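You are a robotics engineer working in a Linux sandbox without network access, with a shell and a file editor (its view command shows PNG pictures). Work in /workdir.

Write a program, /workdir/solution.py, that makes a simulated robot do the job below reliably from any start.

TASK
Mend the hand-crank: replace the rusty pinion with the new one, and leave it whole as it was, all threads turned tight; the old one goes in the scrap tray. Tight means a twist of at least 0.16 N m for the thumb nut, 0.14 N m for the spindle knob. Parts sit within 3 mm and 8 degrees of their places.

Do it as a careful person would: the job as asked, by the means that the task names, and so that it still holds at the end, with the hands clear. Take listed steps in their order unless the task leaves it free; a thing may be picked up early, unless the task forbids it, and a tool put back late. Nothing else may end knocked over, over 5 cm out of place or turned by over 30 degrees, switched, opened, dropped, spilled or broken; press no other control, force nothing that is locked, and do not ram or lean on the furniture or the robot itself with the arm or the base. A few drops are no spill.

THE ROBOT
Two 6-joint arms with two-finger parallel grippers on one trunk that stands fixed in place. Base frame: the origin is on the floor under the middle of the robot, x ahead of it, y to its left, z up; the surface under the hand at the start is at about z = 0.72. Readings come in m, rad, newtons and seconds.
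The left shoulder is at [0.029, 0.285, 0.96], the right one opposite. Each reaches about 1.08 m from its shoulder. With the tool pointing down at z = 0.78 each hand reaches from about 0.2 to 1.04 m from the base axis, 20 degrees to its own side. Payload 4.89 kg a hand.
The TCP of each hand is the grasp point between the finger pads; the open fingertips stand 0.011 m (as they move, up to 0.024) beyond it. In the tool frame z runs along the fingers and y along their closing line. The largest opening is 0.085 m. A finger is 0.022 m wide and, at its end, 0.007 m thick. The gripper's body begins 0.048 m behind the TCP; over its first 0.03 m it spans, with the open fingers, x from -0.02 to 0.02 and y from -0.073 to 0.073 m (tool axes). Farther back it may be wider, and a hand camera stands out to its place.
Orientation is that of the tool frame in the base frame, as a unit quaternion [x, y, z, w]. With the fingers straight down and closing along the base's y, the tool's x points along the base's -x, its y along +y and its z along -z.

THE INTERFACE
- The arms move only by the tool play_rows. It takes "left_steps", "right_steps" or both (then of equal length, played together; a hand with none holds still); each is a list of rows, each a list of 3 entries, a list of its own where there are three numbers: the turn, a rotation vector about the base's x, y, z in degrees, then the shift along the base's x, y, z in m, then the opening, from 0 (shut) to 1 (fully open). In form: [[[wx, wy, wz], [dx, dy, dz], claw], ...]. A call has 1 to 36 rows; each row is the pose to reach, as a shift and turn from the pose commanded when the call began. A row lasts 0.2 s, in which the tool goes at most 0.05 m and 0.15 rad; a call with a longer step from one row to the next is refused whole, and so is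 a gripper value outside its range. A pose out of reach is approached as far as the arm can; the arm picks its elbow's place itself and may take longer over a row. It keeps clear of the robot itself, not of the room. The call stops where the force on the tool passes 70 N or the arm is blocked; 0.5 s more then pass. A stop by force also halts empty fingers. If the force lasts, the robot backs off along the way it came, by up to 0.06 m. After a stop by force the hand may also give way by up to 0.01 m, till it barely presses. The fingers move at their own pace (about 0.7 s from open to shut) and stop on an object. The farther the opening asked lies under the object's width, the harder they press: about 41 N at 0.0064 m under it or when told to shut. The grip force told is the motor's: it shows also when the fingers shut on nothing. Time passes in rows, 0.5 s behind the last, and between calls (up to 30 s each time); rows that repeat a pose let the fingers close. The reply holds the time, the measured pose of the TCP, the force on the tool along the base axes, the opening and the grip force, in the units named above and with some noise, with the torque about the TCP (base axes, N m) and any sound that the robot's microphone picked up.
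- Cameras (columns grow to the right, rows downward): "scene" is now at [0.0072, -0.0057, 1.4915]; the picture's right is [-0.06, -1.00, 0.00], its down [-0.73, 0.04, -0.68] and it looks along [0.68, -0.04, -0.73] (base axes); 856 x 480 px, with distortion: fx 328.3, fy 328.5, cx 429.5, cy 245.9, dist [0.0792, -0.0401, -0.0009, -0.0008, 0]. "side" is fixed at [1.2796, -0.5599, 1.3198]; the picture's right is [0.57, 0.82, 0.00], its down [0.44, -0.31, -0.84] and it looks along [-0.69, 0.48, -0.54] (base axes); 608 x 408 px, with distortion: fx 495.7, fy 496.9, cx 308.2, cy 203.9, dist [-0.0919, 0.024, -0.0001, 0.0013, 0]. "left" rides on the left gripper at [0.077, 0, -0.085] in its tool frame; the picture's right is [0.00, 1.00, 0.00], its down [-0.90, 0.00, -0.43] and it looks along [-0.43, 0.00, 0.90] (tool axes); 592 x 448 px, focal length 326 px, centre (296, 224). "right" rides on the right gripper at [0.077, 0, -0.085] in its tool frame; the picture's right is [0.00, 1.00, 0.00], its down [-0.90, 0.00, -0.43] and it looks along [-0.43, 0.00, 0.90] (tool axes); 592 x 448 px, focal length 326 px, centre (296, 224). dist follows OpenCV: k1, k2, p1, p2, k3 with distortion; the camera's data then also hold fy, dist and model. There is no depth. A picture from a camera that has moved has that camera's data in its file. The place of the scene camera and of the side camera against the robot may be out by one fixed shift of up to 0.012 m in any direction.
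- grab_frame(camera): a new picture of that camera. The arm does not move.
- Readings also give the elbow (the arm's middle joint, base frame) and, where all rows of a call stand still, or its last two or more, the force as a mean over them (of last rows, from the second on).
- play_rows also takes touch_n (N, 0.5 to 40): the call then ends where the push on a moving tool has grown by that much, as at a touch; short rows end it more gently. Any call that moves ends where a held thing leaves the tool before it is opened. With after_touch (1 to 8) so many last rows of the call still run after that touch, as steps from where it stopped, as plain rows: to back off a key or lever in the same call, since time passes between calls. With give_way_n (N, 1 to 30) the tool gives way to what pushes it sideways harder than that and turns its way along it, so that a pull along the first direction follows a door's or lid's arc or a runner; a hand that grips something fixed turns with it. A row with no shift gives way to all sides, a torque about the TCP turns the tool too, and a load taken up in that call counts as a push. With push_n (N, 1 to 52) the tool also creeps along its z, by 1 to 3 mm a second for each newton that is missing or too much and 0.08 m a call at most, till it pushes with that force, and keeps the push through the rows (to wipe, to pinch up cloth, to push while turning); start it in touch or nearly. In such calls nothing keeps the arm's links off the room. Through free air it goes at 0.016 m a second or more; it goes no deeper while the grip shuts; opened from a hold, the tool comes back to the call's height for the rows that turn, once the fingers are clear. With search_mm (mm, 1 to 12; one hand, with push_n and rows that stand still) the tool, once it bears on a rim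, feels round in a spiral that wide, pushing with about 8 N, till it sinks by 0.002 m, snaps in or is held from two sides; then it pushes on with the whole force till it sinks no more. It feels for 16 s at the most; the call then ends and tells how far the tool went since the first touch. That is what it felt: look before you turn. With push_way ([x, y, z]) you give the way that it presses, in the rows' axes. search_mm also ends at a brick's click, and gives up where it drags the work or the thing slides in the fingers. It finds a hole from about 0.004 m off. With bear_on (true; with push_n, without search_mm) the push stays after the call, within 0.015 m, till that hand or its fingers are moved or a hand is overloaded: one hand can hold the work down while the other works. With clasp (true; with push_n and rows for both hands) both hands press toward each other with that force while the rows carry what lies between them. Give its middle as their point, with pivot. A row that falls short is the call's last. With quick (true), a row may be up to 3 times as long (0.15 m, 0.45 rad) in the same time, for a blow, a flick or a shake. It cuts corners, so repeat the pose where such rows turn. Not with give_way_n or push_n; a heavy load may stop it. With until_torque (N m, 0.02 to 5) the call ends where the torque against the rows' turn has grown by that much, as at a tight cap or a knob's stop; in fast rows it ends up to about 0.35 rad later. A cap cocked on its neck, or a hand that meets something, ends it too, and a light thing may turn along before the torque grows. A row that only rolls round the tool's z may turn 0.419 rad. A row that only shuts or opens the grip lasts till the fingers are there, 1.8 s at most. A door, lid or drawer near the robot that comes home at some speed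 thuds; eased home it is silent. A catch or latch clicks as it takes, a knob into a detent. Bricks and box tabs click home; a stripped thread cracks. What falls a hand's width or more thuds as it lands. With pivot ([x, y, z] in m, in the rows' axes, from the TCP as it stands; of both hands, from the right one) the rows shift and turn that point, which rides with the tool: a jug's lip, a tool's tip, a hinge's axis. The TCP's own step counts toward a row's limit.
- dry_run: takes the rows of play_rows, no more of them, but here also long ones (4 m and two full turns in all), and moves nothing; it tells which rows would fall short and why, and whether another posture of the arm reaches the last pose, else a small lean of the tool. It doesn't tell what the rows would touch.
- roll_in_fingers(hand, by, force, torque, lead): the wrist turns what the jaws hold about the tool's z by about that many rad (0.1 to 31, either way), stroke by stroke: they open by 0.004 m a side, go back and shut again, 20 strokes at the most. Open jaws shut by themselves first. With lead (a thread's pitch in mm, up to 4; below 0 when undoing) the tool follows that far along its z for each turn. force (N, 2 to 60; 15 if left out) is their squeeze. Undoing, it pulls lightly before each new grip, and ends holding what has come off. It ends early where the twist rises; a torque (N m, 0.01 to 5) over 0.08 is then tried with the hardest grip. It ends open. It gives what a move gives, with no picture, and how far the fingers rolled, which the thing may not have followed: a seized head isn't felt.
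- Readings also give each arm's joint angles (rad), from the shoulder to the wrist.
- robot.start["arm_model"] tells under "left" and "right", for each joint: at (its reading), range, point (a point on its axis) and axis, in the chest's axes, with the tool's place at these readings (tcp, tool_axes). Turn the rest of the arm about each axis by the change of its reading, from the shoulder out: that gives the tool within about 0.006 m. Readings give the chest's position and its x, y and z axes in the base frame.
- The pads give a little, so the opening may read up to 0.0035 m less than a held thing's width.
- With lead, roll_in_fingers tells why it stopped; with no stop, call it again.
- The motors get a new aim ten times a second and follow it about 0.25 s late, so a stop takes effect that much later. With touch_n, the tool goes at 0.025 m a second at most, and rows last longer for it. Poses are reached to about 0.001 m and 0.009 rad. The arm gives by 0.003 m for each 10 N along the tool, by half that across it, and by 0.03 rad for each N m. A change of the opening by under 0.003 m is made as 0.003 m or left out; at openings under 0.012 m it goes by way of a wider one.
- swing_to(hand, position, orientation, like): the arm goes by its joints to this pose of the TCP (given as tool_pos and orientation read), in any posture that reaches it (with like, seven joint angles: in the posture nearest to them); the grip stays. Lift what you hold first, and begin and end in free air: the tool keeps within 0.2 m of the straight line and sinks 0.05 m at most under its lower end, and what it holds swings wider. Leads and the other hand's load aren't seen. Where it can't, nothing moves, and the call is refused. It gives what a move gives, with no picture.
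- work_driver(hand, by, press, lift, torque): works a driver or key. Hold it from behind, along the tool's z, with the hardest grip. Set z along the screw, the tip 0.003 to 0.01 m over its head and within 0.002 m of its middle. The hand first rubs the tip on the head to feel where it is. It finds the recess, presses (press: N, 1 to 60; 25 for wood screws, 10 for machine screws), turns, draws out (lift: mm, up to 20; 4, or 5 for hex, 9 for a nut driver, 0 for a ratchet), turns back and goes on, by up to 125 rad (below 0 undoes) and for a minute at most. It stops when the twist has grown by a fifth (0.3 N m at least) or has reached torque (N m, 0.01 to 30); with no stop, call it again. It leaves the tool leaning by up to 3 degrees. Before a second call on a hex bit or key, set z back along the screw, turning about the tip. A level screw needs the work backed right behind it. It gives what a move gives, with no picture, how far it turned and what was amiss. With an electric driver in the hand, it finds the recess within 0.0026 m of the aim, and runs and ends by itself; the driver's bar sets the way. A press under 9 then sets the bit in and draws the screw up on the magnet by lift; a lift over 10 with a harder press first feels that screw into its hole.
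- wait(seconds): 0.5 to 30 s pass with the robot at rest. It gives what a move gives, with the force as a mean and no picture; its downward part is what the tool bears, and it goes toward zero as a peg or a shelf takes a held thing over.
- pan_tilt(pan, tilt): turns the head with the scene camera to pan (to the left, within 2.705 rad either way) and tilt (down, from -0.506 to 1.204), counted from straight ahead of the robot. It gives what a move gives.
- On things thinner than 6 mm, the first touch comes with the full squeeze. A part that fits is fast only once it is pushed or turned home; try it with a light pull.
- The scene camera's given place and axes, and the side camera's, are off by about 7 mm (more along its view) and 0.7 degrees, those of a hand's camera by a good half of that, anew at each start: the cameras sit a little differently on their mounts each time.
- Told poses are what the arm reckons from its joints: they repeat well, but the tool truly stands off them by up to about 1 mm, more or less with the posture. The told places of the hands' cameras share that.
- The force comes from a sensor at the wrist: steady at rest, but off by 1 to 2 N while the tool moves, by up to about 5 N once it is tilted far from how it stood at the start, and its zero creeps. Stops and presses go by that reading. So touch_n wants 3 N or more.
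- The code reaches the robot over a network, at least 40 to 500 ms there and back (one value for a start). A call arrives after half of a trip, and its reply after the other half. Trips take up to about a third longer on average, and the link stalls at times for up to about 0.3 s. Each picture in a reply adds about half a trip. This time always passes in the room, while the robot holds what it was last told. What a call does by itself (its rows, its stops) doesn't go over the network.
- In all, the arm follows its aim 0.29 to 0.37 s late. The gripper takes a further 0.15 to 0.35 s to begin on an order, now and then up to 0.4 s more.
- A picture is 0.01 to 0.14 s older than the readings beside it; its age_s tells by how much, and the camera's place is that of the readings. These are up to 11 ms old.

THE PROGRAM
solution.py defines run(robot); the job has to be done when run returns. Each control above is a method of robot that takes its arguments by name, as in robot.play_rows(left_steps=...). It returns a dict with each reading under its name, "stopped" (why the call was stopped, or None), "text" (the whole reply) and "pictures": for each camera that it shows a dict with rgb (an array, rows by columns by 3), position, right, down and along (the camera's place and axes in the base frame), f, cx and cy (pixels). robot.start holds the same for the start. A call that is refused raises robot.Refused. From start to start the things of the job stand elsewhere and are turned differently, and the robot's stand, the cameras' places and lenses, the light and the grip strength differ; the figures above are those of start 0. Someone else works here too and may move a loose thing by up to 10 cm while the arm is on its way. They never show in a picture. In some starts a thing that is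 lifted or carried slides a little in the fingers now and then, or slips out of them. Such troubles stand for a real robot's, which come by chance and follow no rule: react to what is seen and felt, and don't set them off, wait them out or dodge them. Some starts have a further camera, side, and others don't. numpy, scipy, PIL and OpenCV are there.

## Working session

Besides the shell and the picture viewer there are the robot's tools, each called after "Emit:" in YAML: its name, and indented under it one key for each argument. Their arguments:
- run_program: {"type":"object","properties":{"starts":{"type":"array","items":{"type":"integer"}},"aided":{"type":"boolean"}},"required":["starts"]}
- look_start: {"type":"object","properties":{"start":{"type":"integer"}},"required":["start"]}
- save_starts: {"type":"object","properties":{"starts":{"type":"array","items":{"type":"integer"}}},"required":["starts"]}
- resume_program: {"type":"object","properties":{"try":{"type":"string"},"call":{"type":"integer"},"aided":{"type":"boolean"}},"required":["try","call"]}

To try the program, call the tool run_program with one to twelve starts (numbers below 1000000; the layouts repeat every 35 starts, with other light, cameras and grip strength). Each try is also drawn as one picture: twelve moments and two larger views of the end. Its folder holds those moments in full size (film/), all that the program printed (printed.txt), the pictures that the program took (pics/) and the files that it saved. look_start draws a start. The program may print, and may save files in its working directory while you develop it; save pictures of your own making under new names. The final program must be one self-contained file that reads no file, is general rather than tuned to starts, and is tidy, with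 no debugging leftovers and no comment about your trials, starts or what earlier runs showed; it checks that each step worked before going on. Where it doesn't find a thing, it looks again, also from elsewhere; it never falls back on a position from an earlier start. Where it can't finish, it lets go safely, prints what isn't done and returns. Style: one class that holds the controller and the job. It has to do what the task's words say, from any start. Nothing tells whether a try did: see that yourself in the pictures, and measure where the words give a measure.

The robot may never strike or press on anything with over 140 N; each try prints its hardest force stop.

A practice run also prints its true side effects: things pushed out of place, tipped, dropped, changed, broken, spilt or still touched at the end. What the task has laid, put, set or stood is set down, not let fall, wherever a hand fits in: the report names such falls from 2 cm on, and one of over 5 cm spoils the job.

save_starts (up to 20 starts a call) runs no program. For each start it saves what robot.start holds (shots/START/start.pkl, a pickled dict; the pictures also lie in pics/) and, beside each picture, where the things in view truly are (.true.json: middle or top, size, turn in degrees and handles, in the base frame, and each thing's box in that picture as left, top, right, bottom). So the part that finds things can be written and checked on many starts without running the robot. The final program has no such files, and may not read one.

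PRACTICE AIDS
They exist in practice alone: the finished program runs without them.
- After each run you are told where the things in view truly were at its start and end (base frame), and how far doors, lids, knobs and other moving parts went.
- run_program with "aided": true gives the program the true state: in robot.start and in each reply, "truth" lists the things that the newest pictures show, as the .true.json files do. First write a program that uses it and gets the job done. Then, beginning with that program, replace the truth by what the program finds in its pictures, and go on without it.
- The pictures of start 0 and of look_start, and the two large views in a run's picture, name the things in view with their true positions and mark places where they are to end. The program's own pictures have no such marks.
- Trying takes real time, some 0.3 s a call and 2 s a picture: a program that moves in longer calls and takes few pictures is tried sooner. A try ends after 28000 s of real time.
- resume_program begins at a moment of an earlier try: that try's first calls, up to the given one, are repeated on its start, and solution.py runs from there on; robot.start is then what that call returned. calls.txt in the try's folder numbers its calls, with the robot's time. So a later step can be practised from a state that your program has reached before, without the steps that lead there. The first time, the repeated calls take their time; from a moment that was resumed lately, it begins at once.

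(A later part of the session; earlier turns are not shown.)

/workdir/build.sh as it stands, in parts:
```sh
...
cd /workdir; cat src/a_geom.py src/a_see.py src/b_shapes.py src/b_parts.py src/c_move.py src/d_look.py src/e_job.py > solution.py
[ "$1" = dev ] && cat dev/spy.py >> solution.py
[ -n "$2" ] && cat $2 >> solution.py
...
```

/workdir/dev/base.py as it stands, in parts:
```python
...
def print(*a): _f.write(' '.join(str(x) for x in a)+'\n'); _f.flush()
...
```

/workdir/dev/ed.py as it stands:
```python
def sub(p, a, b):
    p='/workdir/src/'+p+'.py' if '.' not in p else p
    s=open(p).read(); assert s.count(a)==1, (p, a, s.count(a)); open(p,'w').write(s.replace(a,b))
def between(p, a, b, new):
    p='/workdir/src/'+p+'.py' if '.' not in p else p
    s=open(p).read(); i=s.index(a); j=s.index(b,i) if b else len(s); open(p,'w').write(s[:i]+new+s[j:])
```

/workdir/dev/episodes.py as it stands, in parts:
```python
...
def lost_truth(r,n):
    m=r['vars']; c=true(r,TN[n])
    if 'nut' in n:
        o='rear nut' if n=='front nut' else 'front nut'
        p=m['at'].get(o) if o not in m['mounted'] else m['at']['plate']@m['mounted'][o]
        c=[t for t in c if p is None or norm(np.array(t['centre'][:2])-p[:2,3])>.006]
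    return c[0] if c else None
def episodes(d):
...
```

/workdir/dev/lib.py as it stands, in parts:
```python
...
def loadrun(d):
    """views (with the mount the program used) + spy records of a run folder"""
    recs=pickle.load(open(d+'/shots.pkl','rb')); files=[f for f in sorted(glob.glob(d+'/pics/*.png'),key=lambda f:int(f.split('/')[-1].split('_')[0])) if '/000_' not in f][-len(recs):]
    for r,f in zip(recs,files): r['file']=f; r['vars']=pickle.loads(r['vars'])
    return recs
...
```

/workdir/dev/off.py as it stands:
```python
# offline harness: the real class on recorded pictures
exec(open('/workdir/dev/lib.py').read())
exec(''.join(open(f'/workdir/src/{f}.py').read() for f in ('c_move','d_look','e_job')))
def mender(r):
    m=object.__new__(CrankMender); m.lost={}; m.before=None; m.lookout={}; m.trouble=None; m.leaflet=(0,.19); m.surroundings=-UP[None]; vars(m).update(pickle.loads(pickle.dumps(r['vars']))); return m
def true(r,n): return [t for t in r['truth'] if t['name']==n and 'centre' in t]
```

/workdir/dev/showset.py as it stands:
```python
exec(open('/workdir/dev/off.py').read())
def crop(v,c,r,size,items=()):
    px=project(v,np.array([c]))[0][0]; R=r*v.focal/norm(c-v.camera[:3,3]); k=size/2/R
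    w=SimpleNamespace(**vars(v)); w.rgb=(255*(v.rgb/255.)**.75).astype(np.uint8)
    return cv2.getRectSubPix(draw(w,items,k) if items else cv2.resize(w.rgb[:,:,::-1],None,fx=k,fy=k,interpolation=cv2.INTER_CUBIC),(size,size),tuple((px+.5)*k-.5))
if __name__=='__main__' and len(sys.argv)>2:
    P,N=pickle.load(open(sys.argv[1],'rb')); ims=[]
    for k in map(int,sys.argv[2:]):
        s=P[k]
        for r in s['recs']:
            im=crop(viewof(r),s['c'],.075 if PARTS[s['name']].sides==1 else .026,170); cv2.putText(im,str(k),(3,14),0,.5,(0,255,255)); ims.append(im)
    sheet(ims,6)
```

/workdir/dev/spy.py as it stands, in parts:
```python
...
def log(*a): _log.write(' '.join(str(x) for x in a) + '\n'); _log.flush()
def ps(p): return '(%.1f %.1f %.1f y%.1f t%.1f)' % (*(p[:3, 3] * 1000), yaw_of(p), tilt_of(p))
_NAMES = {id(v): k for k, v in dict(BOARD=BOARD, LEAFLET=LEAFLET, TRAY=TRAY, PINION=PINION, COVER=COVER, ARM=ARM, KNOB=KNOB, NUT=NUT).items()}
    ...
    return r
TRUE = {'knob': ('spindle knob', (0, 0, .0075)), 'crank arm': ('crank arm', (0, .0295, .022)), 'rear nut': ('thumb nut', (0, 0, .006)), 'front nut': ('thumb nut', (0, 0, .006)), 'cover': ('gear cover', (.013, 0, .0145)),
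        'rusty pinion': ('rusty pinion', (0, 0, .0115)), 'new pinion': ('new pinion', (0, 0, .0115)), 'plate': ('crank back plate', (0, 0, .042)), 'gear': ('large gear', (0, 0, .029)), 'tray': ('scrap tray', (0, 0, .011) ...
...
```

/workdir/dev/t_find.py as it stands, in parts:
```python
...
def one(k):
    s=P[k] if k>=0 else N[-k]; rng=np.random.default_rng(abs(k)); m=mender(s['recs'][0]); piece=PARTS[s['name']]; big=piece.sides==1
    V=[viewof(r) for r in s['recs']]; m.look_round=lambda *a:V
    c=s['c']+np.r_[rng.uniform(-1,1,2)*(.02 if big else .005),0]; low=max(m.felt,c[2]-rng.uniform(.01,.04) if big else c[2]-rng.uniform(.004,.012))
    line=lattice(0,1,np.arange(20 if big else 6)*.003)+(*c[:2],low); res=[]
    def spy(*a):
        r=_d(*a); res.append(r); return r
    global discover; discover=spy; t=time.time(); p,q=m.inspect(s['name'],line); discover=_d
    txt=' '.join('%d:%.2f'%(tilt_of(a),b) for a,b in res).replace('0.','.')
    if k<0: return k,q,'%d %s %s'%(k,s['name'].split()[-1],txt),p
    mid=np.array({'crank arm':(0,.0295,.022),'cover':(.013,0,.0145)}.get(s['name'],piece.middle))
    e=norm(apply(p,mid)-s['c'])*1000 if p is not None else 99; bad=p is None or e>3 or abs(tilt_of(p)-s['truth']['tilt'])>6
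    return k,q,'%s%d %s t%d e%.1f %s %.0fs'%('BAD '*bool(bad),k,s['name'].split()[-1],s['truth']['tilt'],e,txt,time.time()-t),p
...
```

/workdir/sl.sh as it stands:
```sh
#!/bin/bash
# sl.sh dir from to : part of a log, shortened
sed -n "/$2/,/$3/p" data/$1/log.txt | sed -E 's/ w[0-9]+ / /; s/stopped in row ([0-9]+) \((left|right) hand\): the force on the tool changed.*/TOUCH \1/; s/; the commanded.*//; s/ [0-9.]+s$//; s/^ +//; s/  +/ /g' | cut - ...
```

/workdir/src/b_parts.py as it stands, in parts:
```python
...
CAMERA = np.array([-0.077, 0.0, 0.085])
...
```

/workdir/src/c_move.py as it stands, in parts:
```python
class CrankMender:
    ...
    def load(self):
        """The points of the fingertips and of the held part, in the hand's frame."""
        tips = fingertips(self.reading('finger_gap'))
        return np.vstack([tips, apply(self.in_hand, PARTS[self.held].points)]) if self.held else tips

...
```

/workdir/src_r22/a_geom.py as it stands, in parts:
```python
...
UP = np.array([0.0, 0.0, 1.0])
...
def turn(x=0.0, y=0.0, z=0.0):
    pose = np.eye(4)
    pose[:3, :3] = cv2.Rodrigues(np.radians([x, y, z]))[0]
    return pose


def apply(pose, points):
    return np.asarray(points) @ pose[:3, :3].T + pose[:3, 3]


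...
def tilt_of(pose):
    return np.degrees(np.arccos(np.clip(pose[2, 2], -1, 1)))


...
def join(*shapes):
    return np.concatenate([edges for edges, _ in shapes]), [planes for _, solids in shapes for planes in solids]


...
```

```bash
cd /workdir && ./sl.sh r22/67 "STEP put_on rear" "STEP put_on crank" 190 | grep -vE "travel<(look|over)|PIC.*look_round|release<|set_gap<rel" | head -64;  ./sl.sh r22/45 "t105" "zzz" 170 | grep -B6 -A2 TROUBLE | tail -12
```

```text
STEP put_on rear nut
PIC 68 overview new pinion[ 0.9 -1. -1.6] dy-0 tilt0
locate spot plate (812.4 96.3 727.1 y-85.7 t0.0) q=0.81 d 
t1411 travel<pick_up (736.0 234.8 839.2 y18.1 t0.3) F[0.6, -0.5, -0.9] g85.3/0 
t1412 travel<pick_up (737.8 235.8 799.2 y18.1 t0.2) F[1.1, -0.6, -0.2] g85.3/0 
PIC 69 follow_loose new pinion[ 1.2 -1. -1.6] dy-0 tilt0
locate follow_loose NUT (736.8 235.6 727.1 y63.1 t0.0) q=0.91 d (0.1 0.0 0.0 y-0.0 t0.0)
t1415 set_gap<reach_for (737.8 235.8 799.0 y18.1 t0.2) F[0.6, -0.4, -0.6] g35.3/0 
t1416 reach_for<pick_up (736.6 235.8 782.6 y18.1 t0.2) F[0.5, -1.0, -1.0] g35.3/0 
t1419 feel<reach_for (736.5 235.9 752.6 y18.1 t0.2) F[0.5, -0.3, -0.2] g35.3/0 
t1422 settle<reach_for (736.5 235.9 752.8 y18.1 t0.2) F[0.7, -0.5, -0.4] g35.3/0 
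t1423 set_gap<hold (736.5 235.9 752.8 y18.1 t0.2) F[0.5, -0.2, -0.4] g23.9/40 
PIC 70 pick_up new pinion[ 1.2 -1. -1.6] dy-0 tilt0; rear nut[ 0.2 0.4 -0.1] dy0 tilt0
locate measure_hold (736.3 236.0 727.1 y18.1 t0.2) q=0.63 d (-0.3 0.5 -0.0 y-0.0 t0.0)
t1426 rise<pick_up (736.5 235.7 772.3 y18.1 t0.2) F[0.8, -0.8, -1.3] g23.9/39 
t1428 travel<insert (736.3 235.7 822.5 y18.1 t0.2) F[0.5, -0.4, -1.5] g23.9/40 
t1430 travel<insert (769.2 203.9 829.0 y-22.7 t0.1) F[0.0, 0.0, -0.7] g0.0/29 stopped in row 6 (left hand): the held thing left the tool
TROUBLE the rear nut has slipped out of the fingers
t1431 rise<let_go (769.1 204.3 839.0 y-22.7 t0.1) F[0.6, -0.4, -0.9] g0.0/29 
PIC 71 overview new pinion[ 1.2 -1. -1.6] dy-0 tilt0; LOST rear nut [0.773, 0.253, 0.733] tilt180; LOST rear nut [0.819, 0.025, 0.778] tilt0
locate spot plate (812.6 96.4 727.1 y-85.7 t0.0) q=0.81 d 
PIC 75 overview rear nut[-0.2 -0.3 2.9] dy0 tilt180; new pinion[ 1. -1.1 -1.6] dy-0 tilt0
locate spot plate (812.5 96.3 727.1 y-85.7 t0.0) q=0.82 d 
PIC 76 overview rear nut[-0.2 -0.3 2.9] dy0 tilt180; new pinion[ 1.1 -1. -1.6] dy-0 tilt0
locate spot plate (812.7 96.1 727.1 y-85.6 t0.0) q=0.82 d 
t1476 travel<pick_up (771.7 251.6 839.0 y-0.8 t1.4) F[0.3, -0.3, -0.3] g84.9/0 
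t1477 travel<pick_up (772.1 253.3 795.7 y-0.3 t1.1) F[0.6, -0.9, -0.5] g85.3/0 
PIC 77 follow_loose rear nut[-0.2 -0.3 2.9] dy0 tilt180; new pinion[ 0.8 -0.8 -1.6] dy-0 tilt0
locate follow_loose NUT (773.6 253.1 724.0 y-0.5 t1.1) q=0.80 d (0.3 -0.2 -0.0 y0.0 t0.0)
t1480 set_gap<reach_for (771.9 253.5 795.3 y-0.3 t1.1) F[0.6, -0.6, -0.8] g35.3/0 
t1481 reach_for<pick_up (772.7 252.2 780.0 y-0.3 t1.0) F[0.4, 0.1, -0.4] g35.3/0 
t1484 feel<reach_for (773.0 252.6 750.2 y-0.3 t1.1) F[0.5, -0.2, -0.7] g35.3/0 
t1487 settle<reach_for (773.0 252.5 750.3 y-0.3 t1.1) F[0.6, -0.2, -0.3] g35.3/0 
t1489 set_gap<hold (773.2 252.7 751.0 y-0.3 t1.1) F[0.5, -1.4, 1.9] g22.0/40 
PIC 78 pick_up new pinion[ 0.8 -0.8 -1.6] dy-0 tilt0; rear nut[-0.5 -0.2 3. ] dy0 tilt180
locate measure_hold (773.6 252.7 724.0 y-0.3 t1.1) q=0.46 d (0.0 -0.5 0.0 y0.0 t0.0)
t1492 rise<pick_up (772.9 252.9 770.5 y-0.3 t1.1) F[0.6, -0.3, -1.3] g22.0/40 
t1494 travel<set_down (772.6 253.1 850.1 y-0.3 t1.1) F[0.6, -0.4, -1.3] g22.0/40 
t1498 travel<set_down (822.8 -40.1 849.9 y-56.7 t0.3) F[0.3, -0.1, -1.1] g22.0/40 
t1500 travel<set_down (821.9 -39.0 772.2 y-56.7 t0.3) F[0.3, -0.7, -0.9] g22.0/40 
t1505 feel<set_down (822.0 -39.2 751.2 y-56.7 t0.3) F[0.6, -0.7, 0.1] g22.0/40 TOUCH 20
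PIC 79 follow_loose rear nut[ 0.2 0.2 -0.1] dy0 tilt180; new pinion[ 0.8 -0.8 -1.6] dy-0 tilt0
locate follow_loose NUT (821.0 -37.5 727.1 y-56.9 t0.0) q=0.85 d (-1.8 0.3 0.0 y0.0 t0.0)
t1512 travel<pick_up (821.7 -39.0 807.0 y-56.7 t0.3) F[0.4, -0.4, -1.2] g85.3/0 
t1513 travel<pick_up (820.7 -38.2 806.8 y-56.7 t0.3) F[0.5, -0.9, -1.0] g85.3/0 
t1514 travel<pick_up (820.6 -37.1 797.9 y-56.7 t0.3) F[0.6, -0.6, -0.6] g85.3/0 
PIC 80 follow_loose rear nut[ 1. -1.5 -0.1] dy0 tilt180; new pinion[ 0.8 -0.8 -1.6] dy-0 tilt0
locate follow_loose NUT (821.0 -37.3 727.1 y-56.9 t0.0) q=0.83 d (-0.2 0.1 0.0 y0.0 t0.0)
t1518 set_gap<reach_for (820.5 -37.2 798.0 y-56.8 t0.3) F[0.3, -0.6, -0.4] g34.7/0 
t1519 reach_for<pick_up (820.5 -37.1 783.3 y-56.8 t0.3) F[0.6, -0.5, -0.4] g34.7/0 
t1522 feel<reach_for (820.5 -36.9 753.5 y-56.8 t0.3) F[0.2, -0.7, -0.3] g34.7/0 
t1524 settle<reach_for (820.5 -36.8 752.6 y-56.8 t0.3) F[0.4, -0.8, -0.4] g34.7/0 
t1526 set_gap<hold (820.4 -36.9 752.6 y-56.8 t0.3) F[0.2, -1.0, -0.5] g22.0/40 
PIC 81 pick_up new pinion[ 0.8 -0.8 -1.6] dy-0 tilt0; rear nut[ 1. -1.7 -0.1] dy0 tilt180
locate measure_hold (821.4 -37.1 727.1 y-56.8 t0.3) q=0.43 d (0.1 0.4 -0.0 y-0.0 t0.0)
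t1528 rise<pick_up (820.9 -36.8 772.5 y-56.8 t0.3) F[0.5, -0.4, -1.3] g22.0/40 
t1530 travel<insert (821.0 -37.0 847.9 y-56.8 t0.3) F[0.9, -0.4, -1.9] g22.0/40 
t1534 travel<insert (807.2 168.6 849.3 y-85.3 t0.4) F[0.5, -1.2, -1.1] g22.0/40 
t1535 travel<insert (806.0 167.0 836.1 y-85.3 t0.3) F[0.6, -0.9, -1.0] g22.0/40 
PIC 82 insert new pinion[ 0.8 -0.8 -1.6] dy-0 tilt0; rear nut[-0.7 -1.4 -0.6] dy0 tilt180
locate measure_hold (805.6 166.5 810.6 y-85.2 t0.3) q=0.45 d (-0.2 -1.1 -0.0 y-0.0 t0.0)
locate follow_crank (812.6 96.1 727.1 y-85.7 t0.0) q=0.68 d (-0.1 -0.1 0.0 y-0.1 t0.0)
t1539 feel<work_home (808.2 167.2 810.3 y-85.7 t0.3) F[0.6, -1.0, -1.1] g22.0/40 
t1542 settle<work_home (807.2 166.9 810.3 y-85.7 t0.3) F[0.6, -1.0, -1.0] g22.0/40 
t1039 rise<let_go (957.3 104.6 1027.8 y94.6 t28.1) F[1.6, -1.2, -0.6] g85.3/0 
t1040 set_gap<release (957.3 104.6 1027.8 y94.6 t28.1) F[1.8, -1.1, -0.5] g85.3/0 
--
t1063 feel<reach_for (884.8 166.7 780.6 y-30.9 t0.3) F[1.1, -0.3, 0.4] g28.8/0 
t1066 settle<reach_for (883.6 166.6 780.7 y-30.9 t0.3) F[1.0, -0.5, -0.1] g28.8/0 
t1068 set_gap<hold (883.8 166.8 780.9 y-30.9 t0.4) F[1.8, 1.1, 1.0] g16.4/42 
t1069 take_from_crank<take (883.9 166.9 782.6 y-30.9 t0.4) F[0.9, -0.2, -0.5] g16.4/42 
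t1071 take_from_crank<take (883.6 166.9 808.8 y-30.9 t0.4) F[0.7, -0.9, 0.1] g16.4/42 
t1073 travel<scrap (884.1 166.7 852.2 y-30.9 t0.4) F[0.8, -0.5, 0.4] g0.0/34 stopped in row 3 (left hand): the held thing left the tool
TROUBLE the rusty pinion has slipped out of the fingers
t1074 rise<let_go (883.8 167.2 861.7 y-30.9 t0.4) F[0.6, -0.5, -0.8] g0.0/34 
t1075 set_gap<release (883.8 167.2 861.8 y-30.9 t0.4) F[1.0, -0.8, -0.6] g12.0/0 
```

```bash
cd /workdir && ./sl.sh r22/67 "t1542" "STEP put_on crank" 230 | grep -vE "travel<|PIC.*look_round|release<|set_gap<re|spot|reach_for" | sed 's/new pinion\[[^;]*//' | head -40; python3 - <<'EOF'
exec(open('/workdir/dev/off.py').read())
for d in sorted(glob.glob('data/r22/*')):
    R=pickle.load(open(d+'/shots.pkl','rb')); print(d[9:],[(t['name'].split()[-1],t['tilt'],t['foot_top_z'][0]) for t in R[-1]['truth'] if t['name'] in('thumb nut','spindle knob','crank arm') and 'centre' in t])
EOF
grep -h "feel<is_home" data/r22/*/log.txt | grep -o "(.*)" | awk '{print $3}' | tr '\n' ' '
```

```text
t1542 settle<work_home (807.2 166.9 810.3 y-85.7 t0.3) F[0.6, -1.0, -1.0] g22.0/40 
t1544 feel<work_home (807.2 167.9 806.9 y-85.7 t0.3) F[0.5, -0.5, -0.3] g22.0/40 TOUCH 10
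t1563 roll<tighten (807.2 167.0 805.4 y33.8 t0.5) F[0.6, -0.6, -0.6] g0.0/32 fingers rolled: 1.047 / strokes: 1 / stopped: the grip shut on nothing
TROUBLE the rear nut is no longer between the fingers
t1564 rise<let_go (807.2 166.9 815.5 y33.8 t0.5) F[0.6, -0.7, -1.3] g0.0/32 
PIC 83 overview ; LOST rear nut [0.669, 0.123, 0.738] tilt90; LOST rear nut [0.819, 0.025, 0.778] tilt0
PIC 87 overview 
PIC 88 overview 
t1620 set_gap<hold (669.7 132.9 752.0 y89.4 t50.1) F[1.4, -2.2, -1.7] g22.0/40 
t1622 rise<stand_up (669.5 133.1 781.2 y89.4 t50.1) F[1.2, -2.8, -2.3] g22.0/40 
t1634 feel<set_down (807.8 -40.4 752.2 y-0.0 t39.8) F[0.2, 0.0, 1.0] g22.0/39 TOUCH 18
TROUBLE the rear nut has been stood up
t1640 rise<let_go (779.1 -40.0 796.9 y-0.0 t39.8) F[-0.2, 0.0, -0.3] g85.3/0 
PIC 89 overview ; LOST rear nut [0.822, -0.04, 0.733] tilt0; LOST rear nut [0.819, 0.025, 0.778] tilt0
PIC 93 overview 
PIC 94 follow_loose 
locate follow_loose NUT (821.8 -40.3 727.0 y10.4 t1.2) q=0.91 d (-0.1 -0.1 0.0 y-0.0 t0.0)
t1693 set_gap<hold (821.1 -40.9 752.7 y-34.4 t1.3) F[0.6, -0.7, -0.1] g23.2/40 
PIC 95 pick_up ; rear nut[ 0.2 -0.7 -0. ] dy0 tilt0
locate measure_hold (821.9 -40.8 727.0 y-34.4 t1.3) q=0.70 d (0.2 -0.4 -0.0 y0.0 t0.0)
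t1696 rise<pick_up (821.2 -40.7 773.1 y-34.4 t1.3) F[0.6, -0.4, -1.2] g23.2/40 
PIC 96 insert ; rear nut[-0.2 0.1 -0.4] dy0 tilt1
locate measure_hold (807.6 166.8 811.4 y-70.6 t0.5) q=0.67 d (0.2 0.4 0.0 y0.0 t0.0)
locate follow_crank (812.8 96.2 727.1 y-85.7 t0.0) q=0.74 d (-0.0 0.4 0.0 y-0.0 t0.0)
t1707 feel<work_home (807.2 167.0 809.7 y-70.6 t0.4) F[0.6, -0.6, -0.6] g23.2/40 
t1710 settle<work_home (807.0 167.0 811.0 y-70.6 t0.4) F[0.6, -0.3, -0.7] g23.2/40 
t1713 feel<work_home (807.3 167.1 803.9 y-70.8 t0.4) F[1.0, -0.6, -1.6] g23.2/40 TOUCH 12
t1776 roll<tighten (806.6 166.9 802.3 y-160.7 t0.8) F[0.5, -0.7, -0.4] g35.3/0 fingers rolled: 17.279 / strokes: 7
t1777 tighten<put_on (808.0 167.0 801.3 y-160.7 t0.3) F[0.6, -0.5, -0.4] g35.3/0 
t1838 roll<tighten (807.6 167.1 799.7 y-161.0 t0.5) F[0.2, -0.5, -0.2] g34.4/0 fingers rolled: 15.708 / strokes: 6
t1839 tighten<put_on (806.8 166.7 798.8 y-160.9 t0.3) F[0.2, -0.6, -0.2] g34.1/0 
t1875 roll<tighten (807.3 167.4 797.7 y-59.3 t0.6) F[0.3, -0.4, -0.3] g34.4/0 fingers rolled: 5.149 / strokes: 4 / stopped: the twist at the wrist rose to the torque asked for
PIC 97 is_home ; rear nut[ 0.1 -0. -6.2] dy0 tilt0
locate follow_crank (812.7 95.9 727.1 y-85.7 t0.0) q=0.82 d (0.3 -0.1 0.0 y-0.0 t0.0)
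t1883 set_gap<is_home (807.0 167.5 842.3 y-59.3 t0.6) F[0.3, -0.1, -0.7] g0.0/33 
t1891 feel<is_home (807.4 166.6 807.5 y-59.4 t0.1) F[0.2, -0.7, 0.9] g0.0/32 TOUCH 32
t1893 rise<is_home (807.7 166.8 852.7 y-59.4 t0.1) F[0.5, -0.6, -0.4] g0.0/32 
t1894 set_gap<is_home (807.7 166.8 852.5 y-59.4 t0.1) F[0.5, -0.4, -0.4] g85.3/0 
STEP put_on crank arm
39 [('arm', 1, 0.784), ('nut', 0, 0.772), ('nut', 0, 0.772), ('knob', 0, 0.802)]
42 [('arm', 1, 0.784), ('nut', 0, 0.772), ('nut', 0, 0.772), ('knob', 0, 0.802)]
45 [('arm', 0, 0.727), ('nut', 0, 0.727), ('nut', 0, 0.727), ('knob', 0, 0.727)]
48 [('arm', 1, 0.784), ('nut', 0, 0.772), ('nut', 0, 0.772), ('knob', 0, 0.802)]
53 [('arm', 1, 0.784), ('nut', 0, 0.772), ('nut', 0, 0.772), ('knob', 0, 0.802)]
55 [('arm', 1, 0.784), ('nut', 0, 0.772), ('nut', 0, 0.772), ('knob', 0, 0.802)]
57 [('arm', 1, 0.784), ('nut', 0, 0.772), ('nut', 0, 0.772), ('knob', 0, 0.802)]
58 [('arm', 0, 0.727), ('nut', 0, 0.727), ('nut', 0, 0.727), ('knob', 0, 0.727)]
59 [('arm', 1, 0.784), ('nut', 0, 0.772), ('nut', 0, 0.772), ('knob', 0, 0.802)]
61 [('arm', 1, 0.784), ('nut', 0, 0.772), ('nut', 0, 0.772), ('knob', 0, 0.802)]
62 [('arm', 0, 0.727), ('nut', 0, 0.727), ('nut', 0, 0.727), ('knob', 0, 0.727)]
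67 [('arm', 1, 0.784), ('nut', 0, 0.772), ('nut', 0, 0.772), ('knob', 0, 0.802)]
808.8 809.1 809.1 841.8 807.5 807.6 840.7 807.8 808.2 841.1 809.0 809.0 808.5 841.7 808.3 808.2 808.2 841.3 807.9 807.9 841.0 808.1 808.1 808.3 808.3 841.3 807.7 807.7 840.7 807.5 807.5 840.8 
```

```bash
cd /workdir && python3 - <<'EOF'
exec(open('dev/ed.py').read())
sub('dev/spy.py',"TRUE = {","""_discover = discover
def discover(views, shape, *a):
    t = time.process_time(); r = _discover(views, shape, *a)
    log('    locate inspect', _NAMES.get(id(shape)), ps(r[0]), 'q=%.2f' % r[1], '%.1fs' % (time.process_time() - t))
    return r
TRUE = {""")
EOF
cat > /tmp/a.py <<'EOF'
import sys
exec(open('/workdir/dev/episodes.py').read())
P,N=pickle.load(open('data/set21.pkl','rb')); n0=len(P)
for d in sorted(glob.glob('data/r22/*')):
    R=loadrun(d); groups=[]
    for i,r in enumerate(R):
        if r['by']!='look_round' or not r['vars']['lost']: continue
        aim=apply(r['hand'],CAMERA-apply(turn(y=-26),.16*UP))
        if groups and groups[-1][-1][0]==i-1 and len(groups[-1])<3 and norm((aim-groups[-1][-1][1])[:2])<.045: groups[-1].append((i,aim))
        else: groups.append([(i,aim)])
    for g in groups:
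        pics=[i for i,_ in g]; name=list(R[pics[0]]['vars']['lost'])[0]; t=next((t for t in (lost_truth(R[i],name) for i in pics) if t),None)
        if len(g)<2 or not t or min(norm((a-t['centre'])[:2]) for _,a in g)>.015: continue
        if any(o['d']==d and norm(o['c']-t['centre'])<.004 for o in P): continue
        P.append(dict(d=d,name=name,pics=pics,truth=t,c=np.array(t['centre']),recs=[{k:v for k,v in R[i].items() if k!='truth'} for i in pics]))
pickle.dump((P,N),open('data/set22.pkl','wb')); print(n0,len(P))
EOF
python3 /tmp/a.py
python3 - <<'EOF'
exec(open('/workdir/dev/ed.py').read())
sub('/workdir/dev/t_find.py',"""    txt=' '.join('%d:%.2f'%(tilt_of(a),b) for a,b in res).replace('0.','.')""","""    txt=' '.join('%d:%.2f/%.0f'%(tilt_of(a),b,(apply(a,piece.points)[:,2].min()-m.felt)*1e4) for a,b in res if b>.3).replace('0.','.')""")
s=open('/workdir/dev/t_find.py').read().replace("s['name'].split()[-1]","s['name'].split()[-1 if 'rusty' not in s['name'] else 0]"); open('/workdir/dev/t_find.py','w').write(s)
EOF
python3 dev/t_find.py data/set22.pkl "[k for k,s in enumerate(P) if PARTS[s['name']].sides==8 and (k>73 or s['name']!='new pinion')]"
```

```text
74 92
2 knob t0 e0.7 3:.41/820 171:.33/755 114:.36/699 3:.42/822 3s | BAD 3 nut t180 e3.1 0:.80/-32 179:.71/-3 73:.49/-67 4:.80/-29 3s
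8 knob t0 e0.7 1:.43/107 165:.34/38 0:.44/108 3s | 9 nut t0 e0.7 0:.87/-4 178:.55/25 77:.46/-55 0:.87/-4 3s
15 rusty t0 e1.0 0:.47/158 0:.47/158 6s | 17 knob t0 e1.1 2:.43/448 178:.38/407 65:.38/365 3:.42/445 3s
18 nut t0 e0.6 0:.87/108 178:.59/135 75:.48/63 0:.88/108 3s | 22 rusty t95 e1.3 95:.51/73 6s
24 nut t90 e1.0 10:.32/-3 172:.33/39 91:.60/-8 30:.38/2 2s | 25 nut t0 e0.6 0:.87/-2 178:.58/25 91:.48/-51 0:.87/-2 3s
26 knob t0 e0.5 0:.40/824 174:.31/768 76:.31/756 3:.42/816 3s | 27 knob t90 e0.9 161:.32/3 89:.56/-6 22:.32/-6 3s
28 nut t0 e0.7 0:.88/509 178:.58/535 70:.50/465 0:.88/509 3s | 33 knob t0 e1.3 1:.54/110 173:.41/54 66:.43/23 1:.54/109 3s
34 nut t0 e0.6 0:.87/450 179:.58/477 74:.46/398 0:.88/450 2s | 39 rusty t0 e1.2 0:.48/159 0:.48/160 6s
41 knob t0 e1.1 3:.36/441 114:.31/423 3:.36/442 3s | 42 nut t0 e0.8 0:.82/510 177:.52/536 68:.46/468 0:.82/510 3s
47 rusty t110 e1.6 110:.41/110 6s | 49 knob t0 e0.6 2:.45/820 179:.37/770 87:.32/780 2:.46/818 3s
50 nut t0 e1.2 0:.91/7 179:.60/34 82:.54/-20 0:.91/7 3s | 54 rusty t110 e2.2 110:.51/6 6s
56 knob t0 e0.2 1:.65/-2 172:.55/-57 64:.59/-88 1:.65/-2 3s | 57 knob t0 e0.1 1:.67/-1 156:.59/-78 68:.56/-93 2:.68/-4 3s
58 knob t90 e0.9 11:.32/50 177:.35/-5 88:.53/-7 36:.35/-5 3s | 59 knob t0 e0.6 1:.66/1 161:.58/-65 67:.52/-93 1:.66/1 3s
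60 nut t0 e0.4 0:.92/515 179:.60/544 88:.52/469 0:.92/515 3s | 64 knob t0 e0.6 0:.39/452 178:.33/403 3:.42/443 3s
65 nut t0 e0.5 1:.84/509 178:.55/537 78:.49/458 1:.85/509 3s | 69 knob t0 e0.4 1:.44/448 179:.36/404 119:.33/407 1:.44/447 3s
70 nut t0 e0.7 0:.90/511 179:.57/540 81:.48/454 0:.90/511 3s | 74 pinion t0 e1.7 0:.68/1 0:.68/1 4s
75 nut t0 e1.7 1:.88/2 178:.56/30 83:.56/-50 1:.89/2 2s | 76 pinion t0 e1.3 0:.68/5 0:.68/5 6s
77 pinion t0 e0.7 0:.63/-2 0:.63/-2 7s | 78 pinion t0 e1.5 0:.67/4 0:.67/4 6s
79 nut t0 e0.8 0:.89/1 179:.59/29 89:.50/-1 0:.89/1 2s | 80 pinion t0 e1.8 0:.67/1 0:.67/0 6s
81 pinion t0 e1.8 0:.65/2 0:.65/1 6s | 82 pinion t0 e1.0 0:.64/-0 0:.64/-0 6s
83 pinion t28 e0.6 21:.34/-72 26:.59/-70 6s | 84 pinion t0 e1.0 0:.63/-0 0:.63/-0 6s
85 pinion t0 e0.9 0:.62/1 0:.62/1 6s | 86 nut t0 e0.2 0:.90/1 178:.59/28 87:.54/-7 0:.90/1 2s
87 pinion t0 e1.0 0:.61/1 116:.33/107 0:.61/1 6s | 88 pinion t31 e0.3 30:.63/-69 6s
BAD 89 nut t180 e3.0 1:.86/-32 178:.76/-4 85:.55/-44 1:.86/-32 2s | 90 nut t90 e0.5 5:.33/4 158:.37/39 90:.74/-1 27:.37/-1 2s
91 nut t0 e0.3 1:.88/-2 177:.59/23 89:.49/-7 1:.88/-2 2s | 
```

```bash
cd /workdir && python3 dev/t_find.py data/set22.pkl "[-k for k,s in enumerate(N) if k and PARTS[s['name']].sides==8]" > /tmp/neg.txt; python3 - <<'EOF'
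import pickle,collections
o=pickle.load(open('/tmp/out.pkl','rb')); D=collections.defaultdict(list)
for k,q,t,p in o: D[t.split()[1]].append((round(float(q),2),k))
for n,v in D.items(): print(n,len(v),sorted(v)[::-1][:12])
EOF
```

```text
knob 55 [(0.74, -3), (0.55, -135), (0.46, -90), (0.46, -188), (0.45, -94), (0.44, -176), (0.43, -191), (0.42, -51), (0.42, -104), (0.4, -20), (0.4, -91), (0.4, -108)]
pinion 46 [(0.32, -14), (0.31, -12), (0.26, -184), (0.24, -113), (0.24, -119), (0.23, -10), (0.22, -15), (0.22, -35), (0.22, -181), (0.2, -41), (0.19, -16), (0.19, -17)]
rusty 37 [(0.19, -132), (0.14, -133), (0.08, -164), (0.07, -163), (0.06, -169), (0.04, -129), (0.0, -48), (0.0, -56), (0.0, -57), (0.0, -58), (0.0, -59), (0.0, -60)]
nut 23 [(0.61, -197), (0.51, -195), (0.51, -209), (0.5, -214), (0.32, -211), (0.27, -210), (0.24, -213), (0.19, -198), (0.18, -72), (0.18, -199), (0.17, -193), (0.17, -196)]
```

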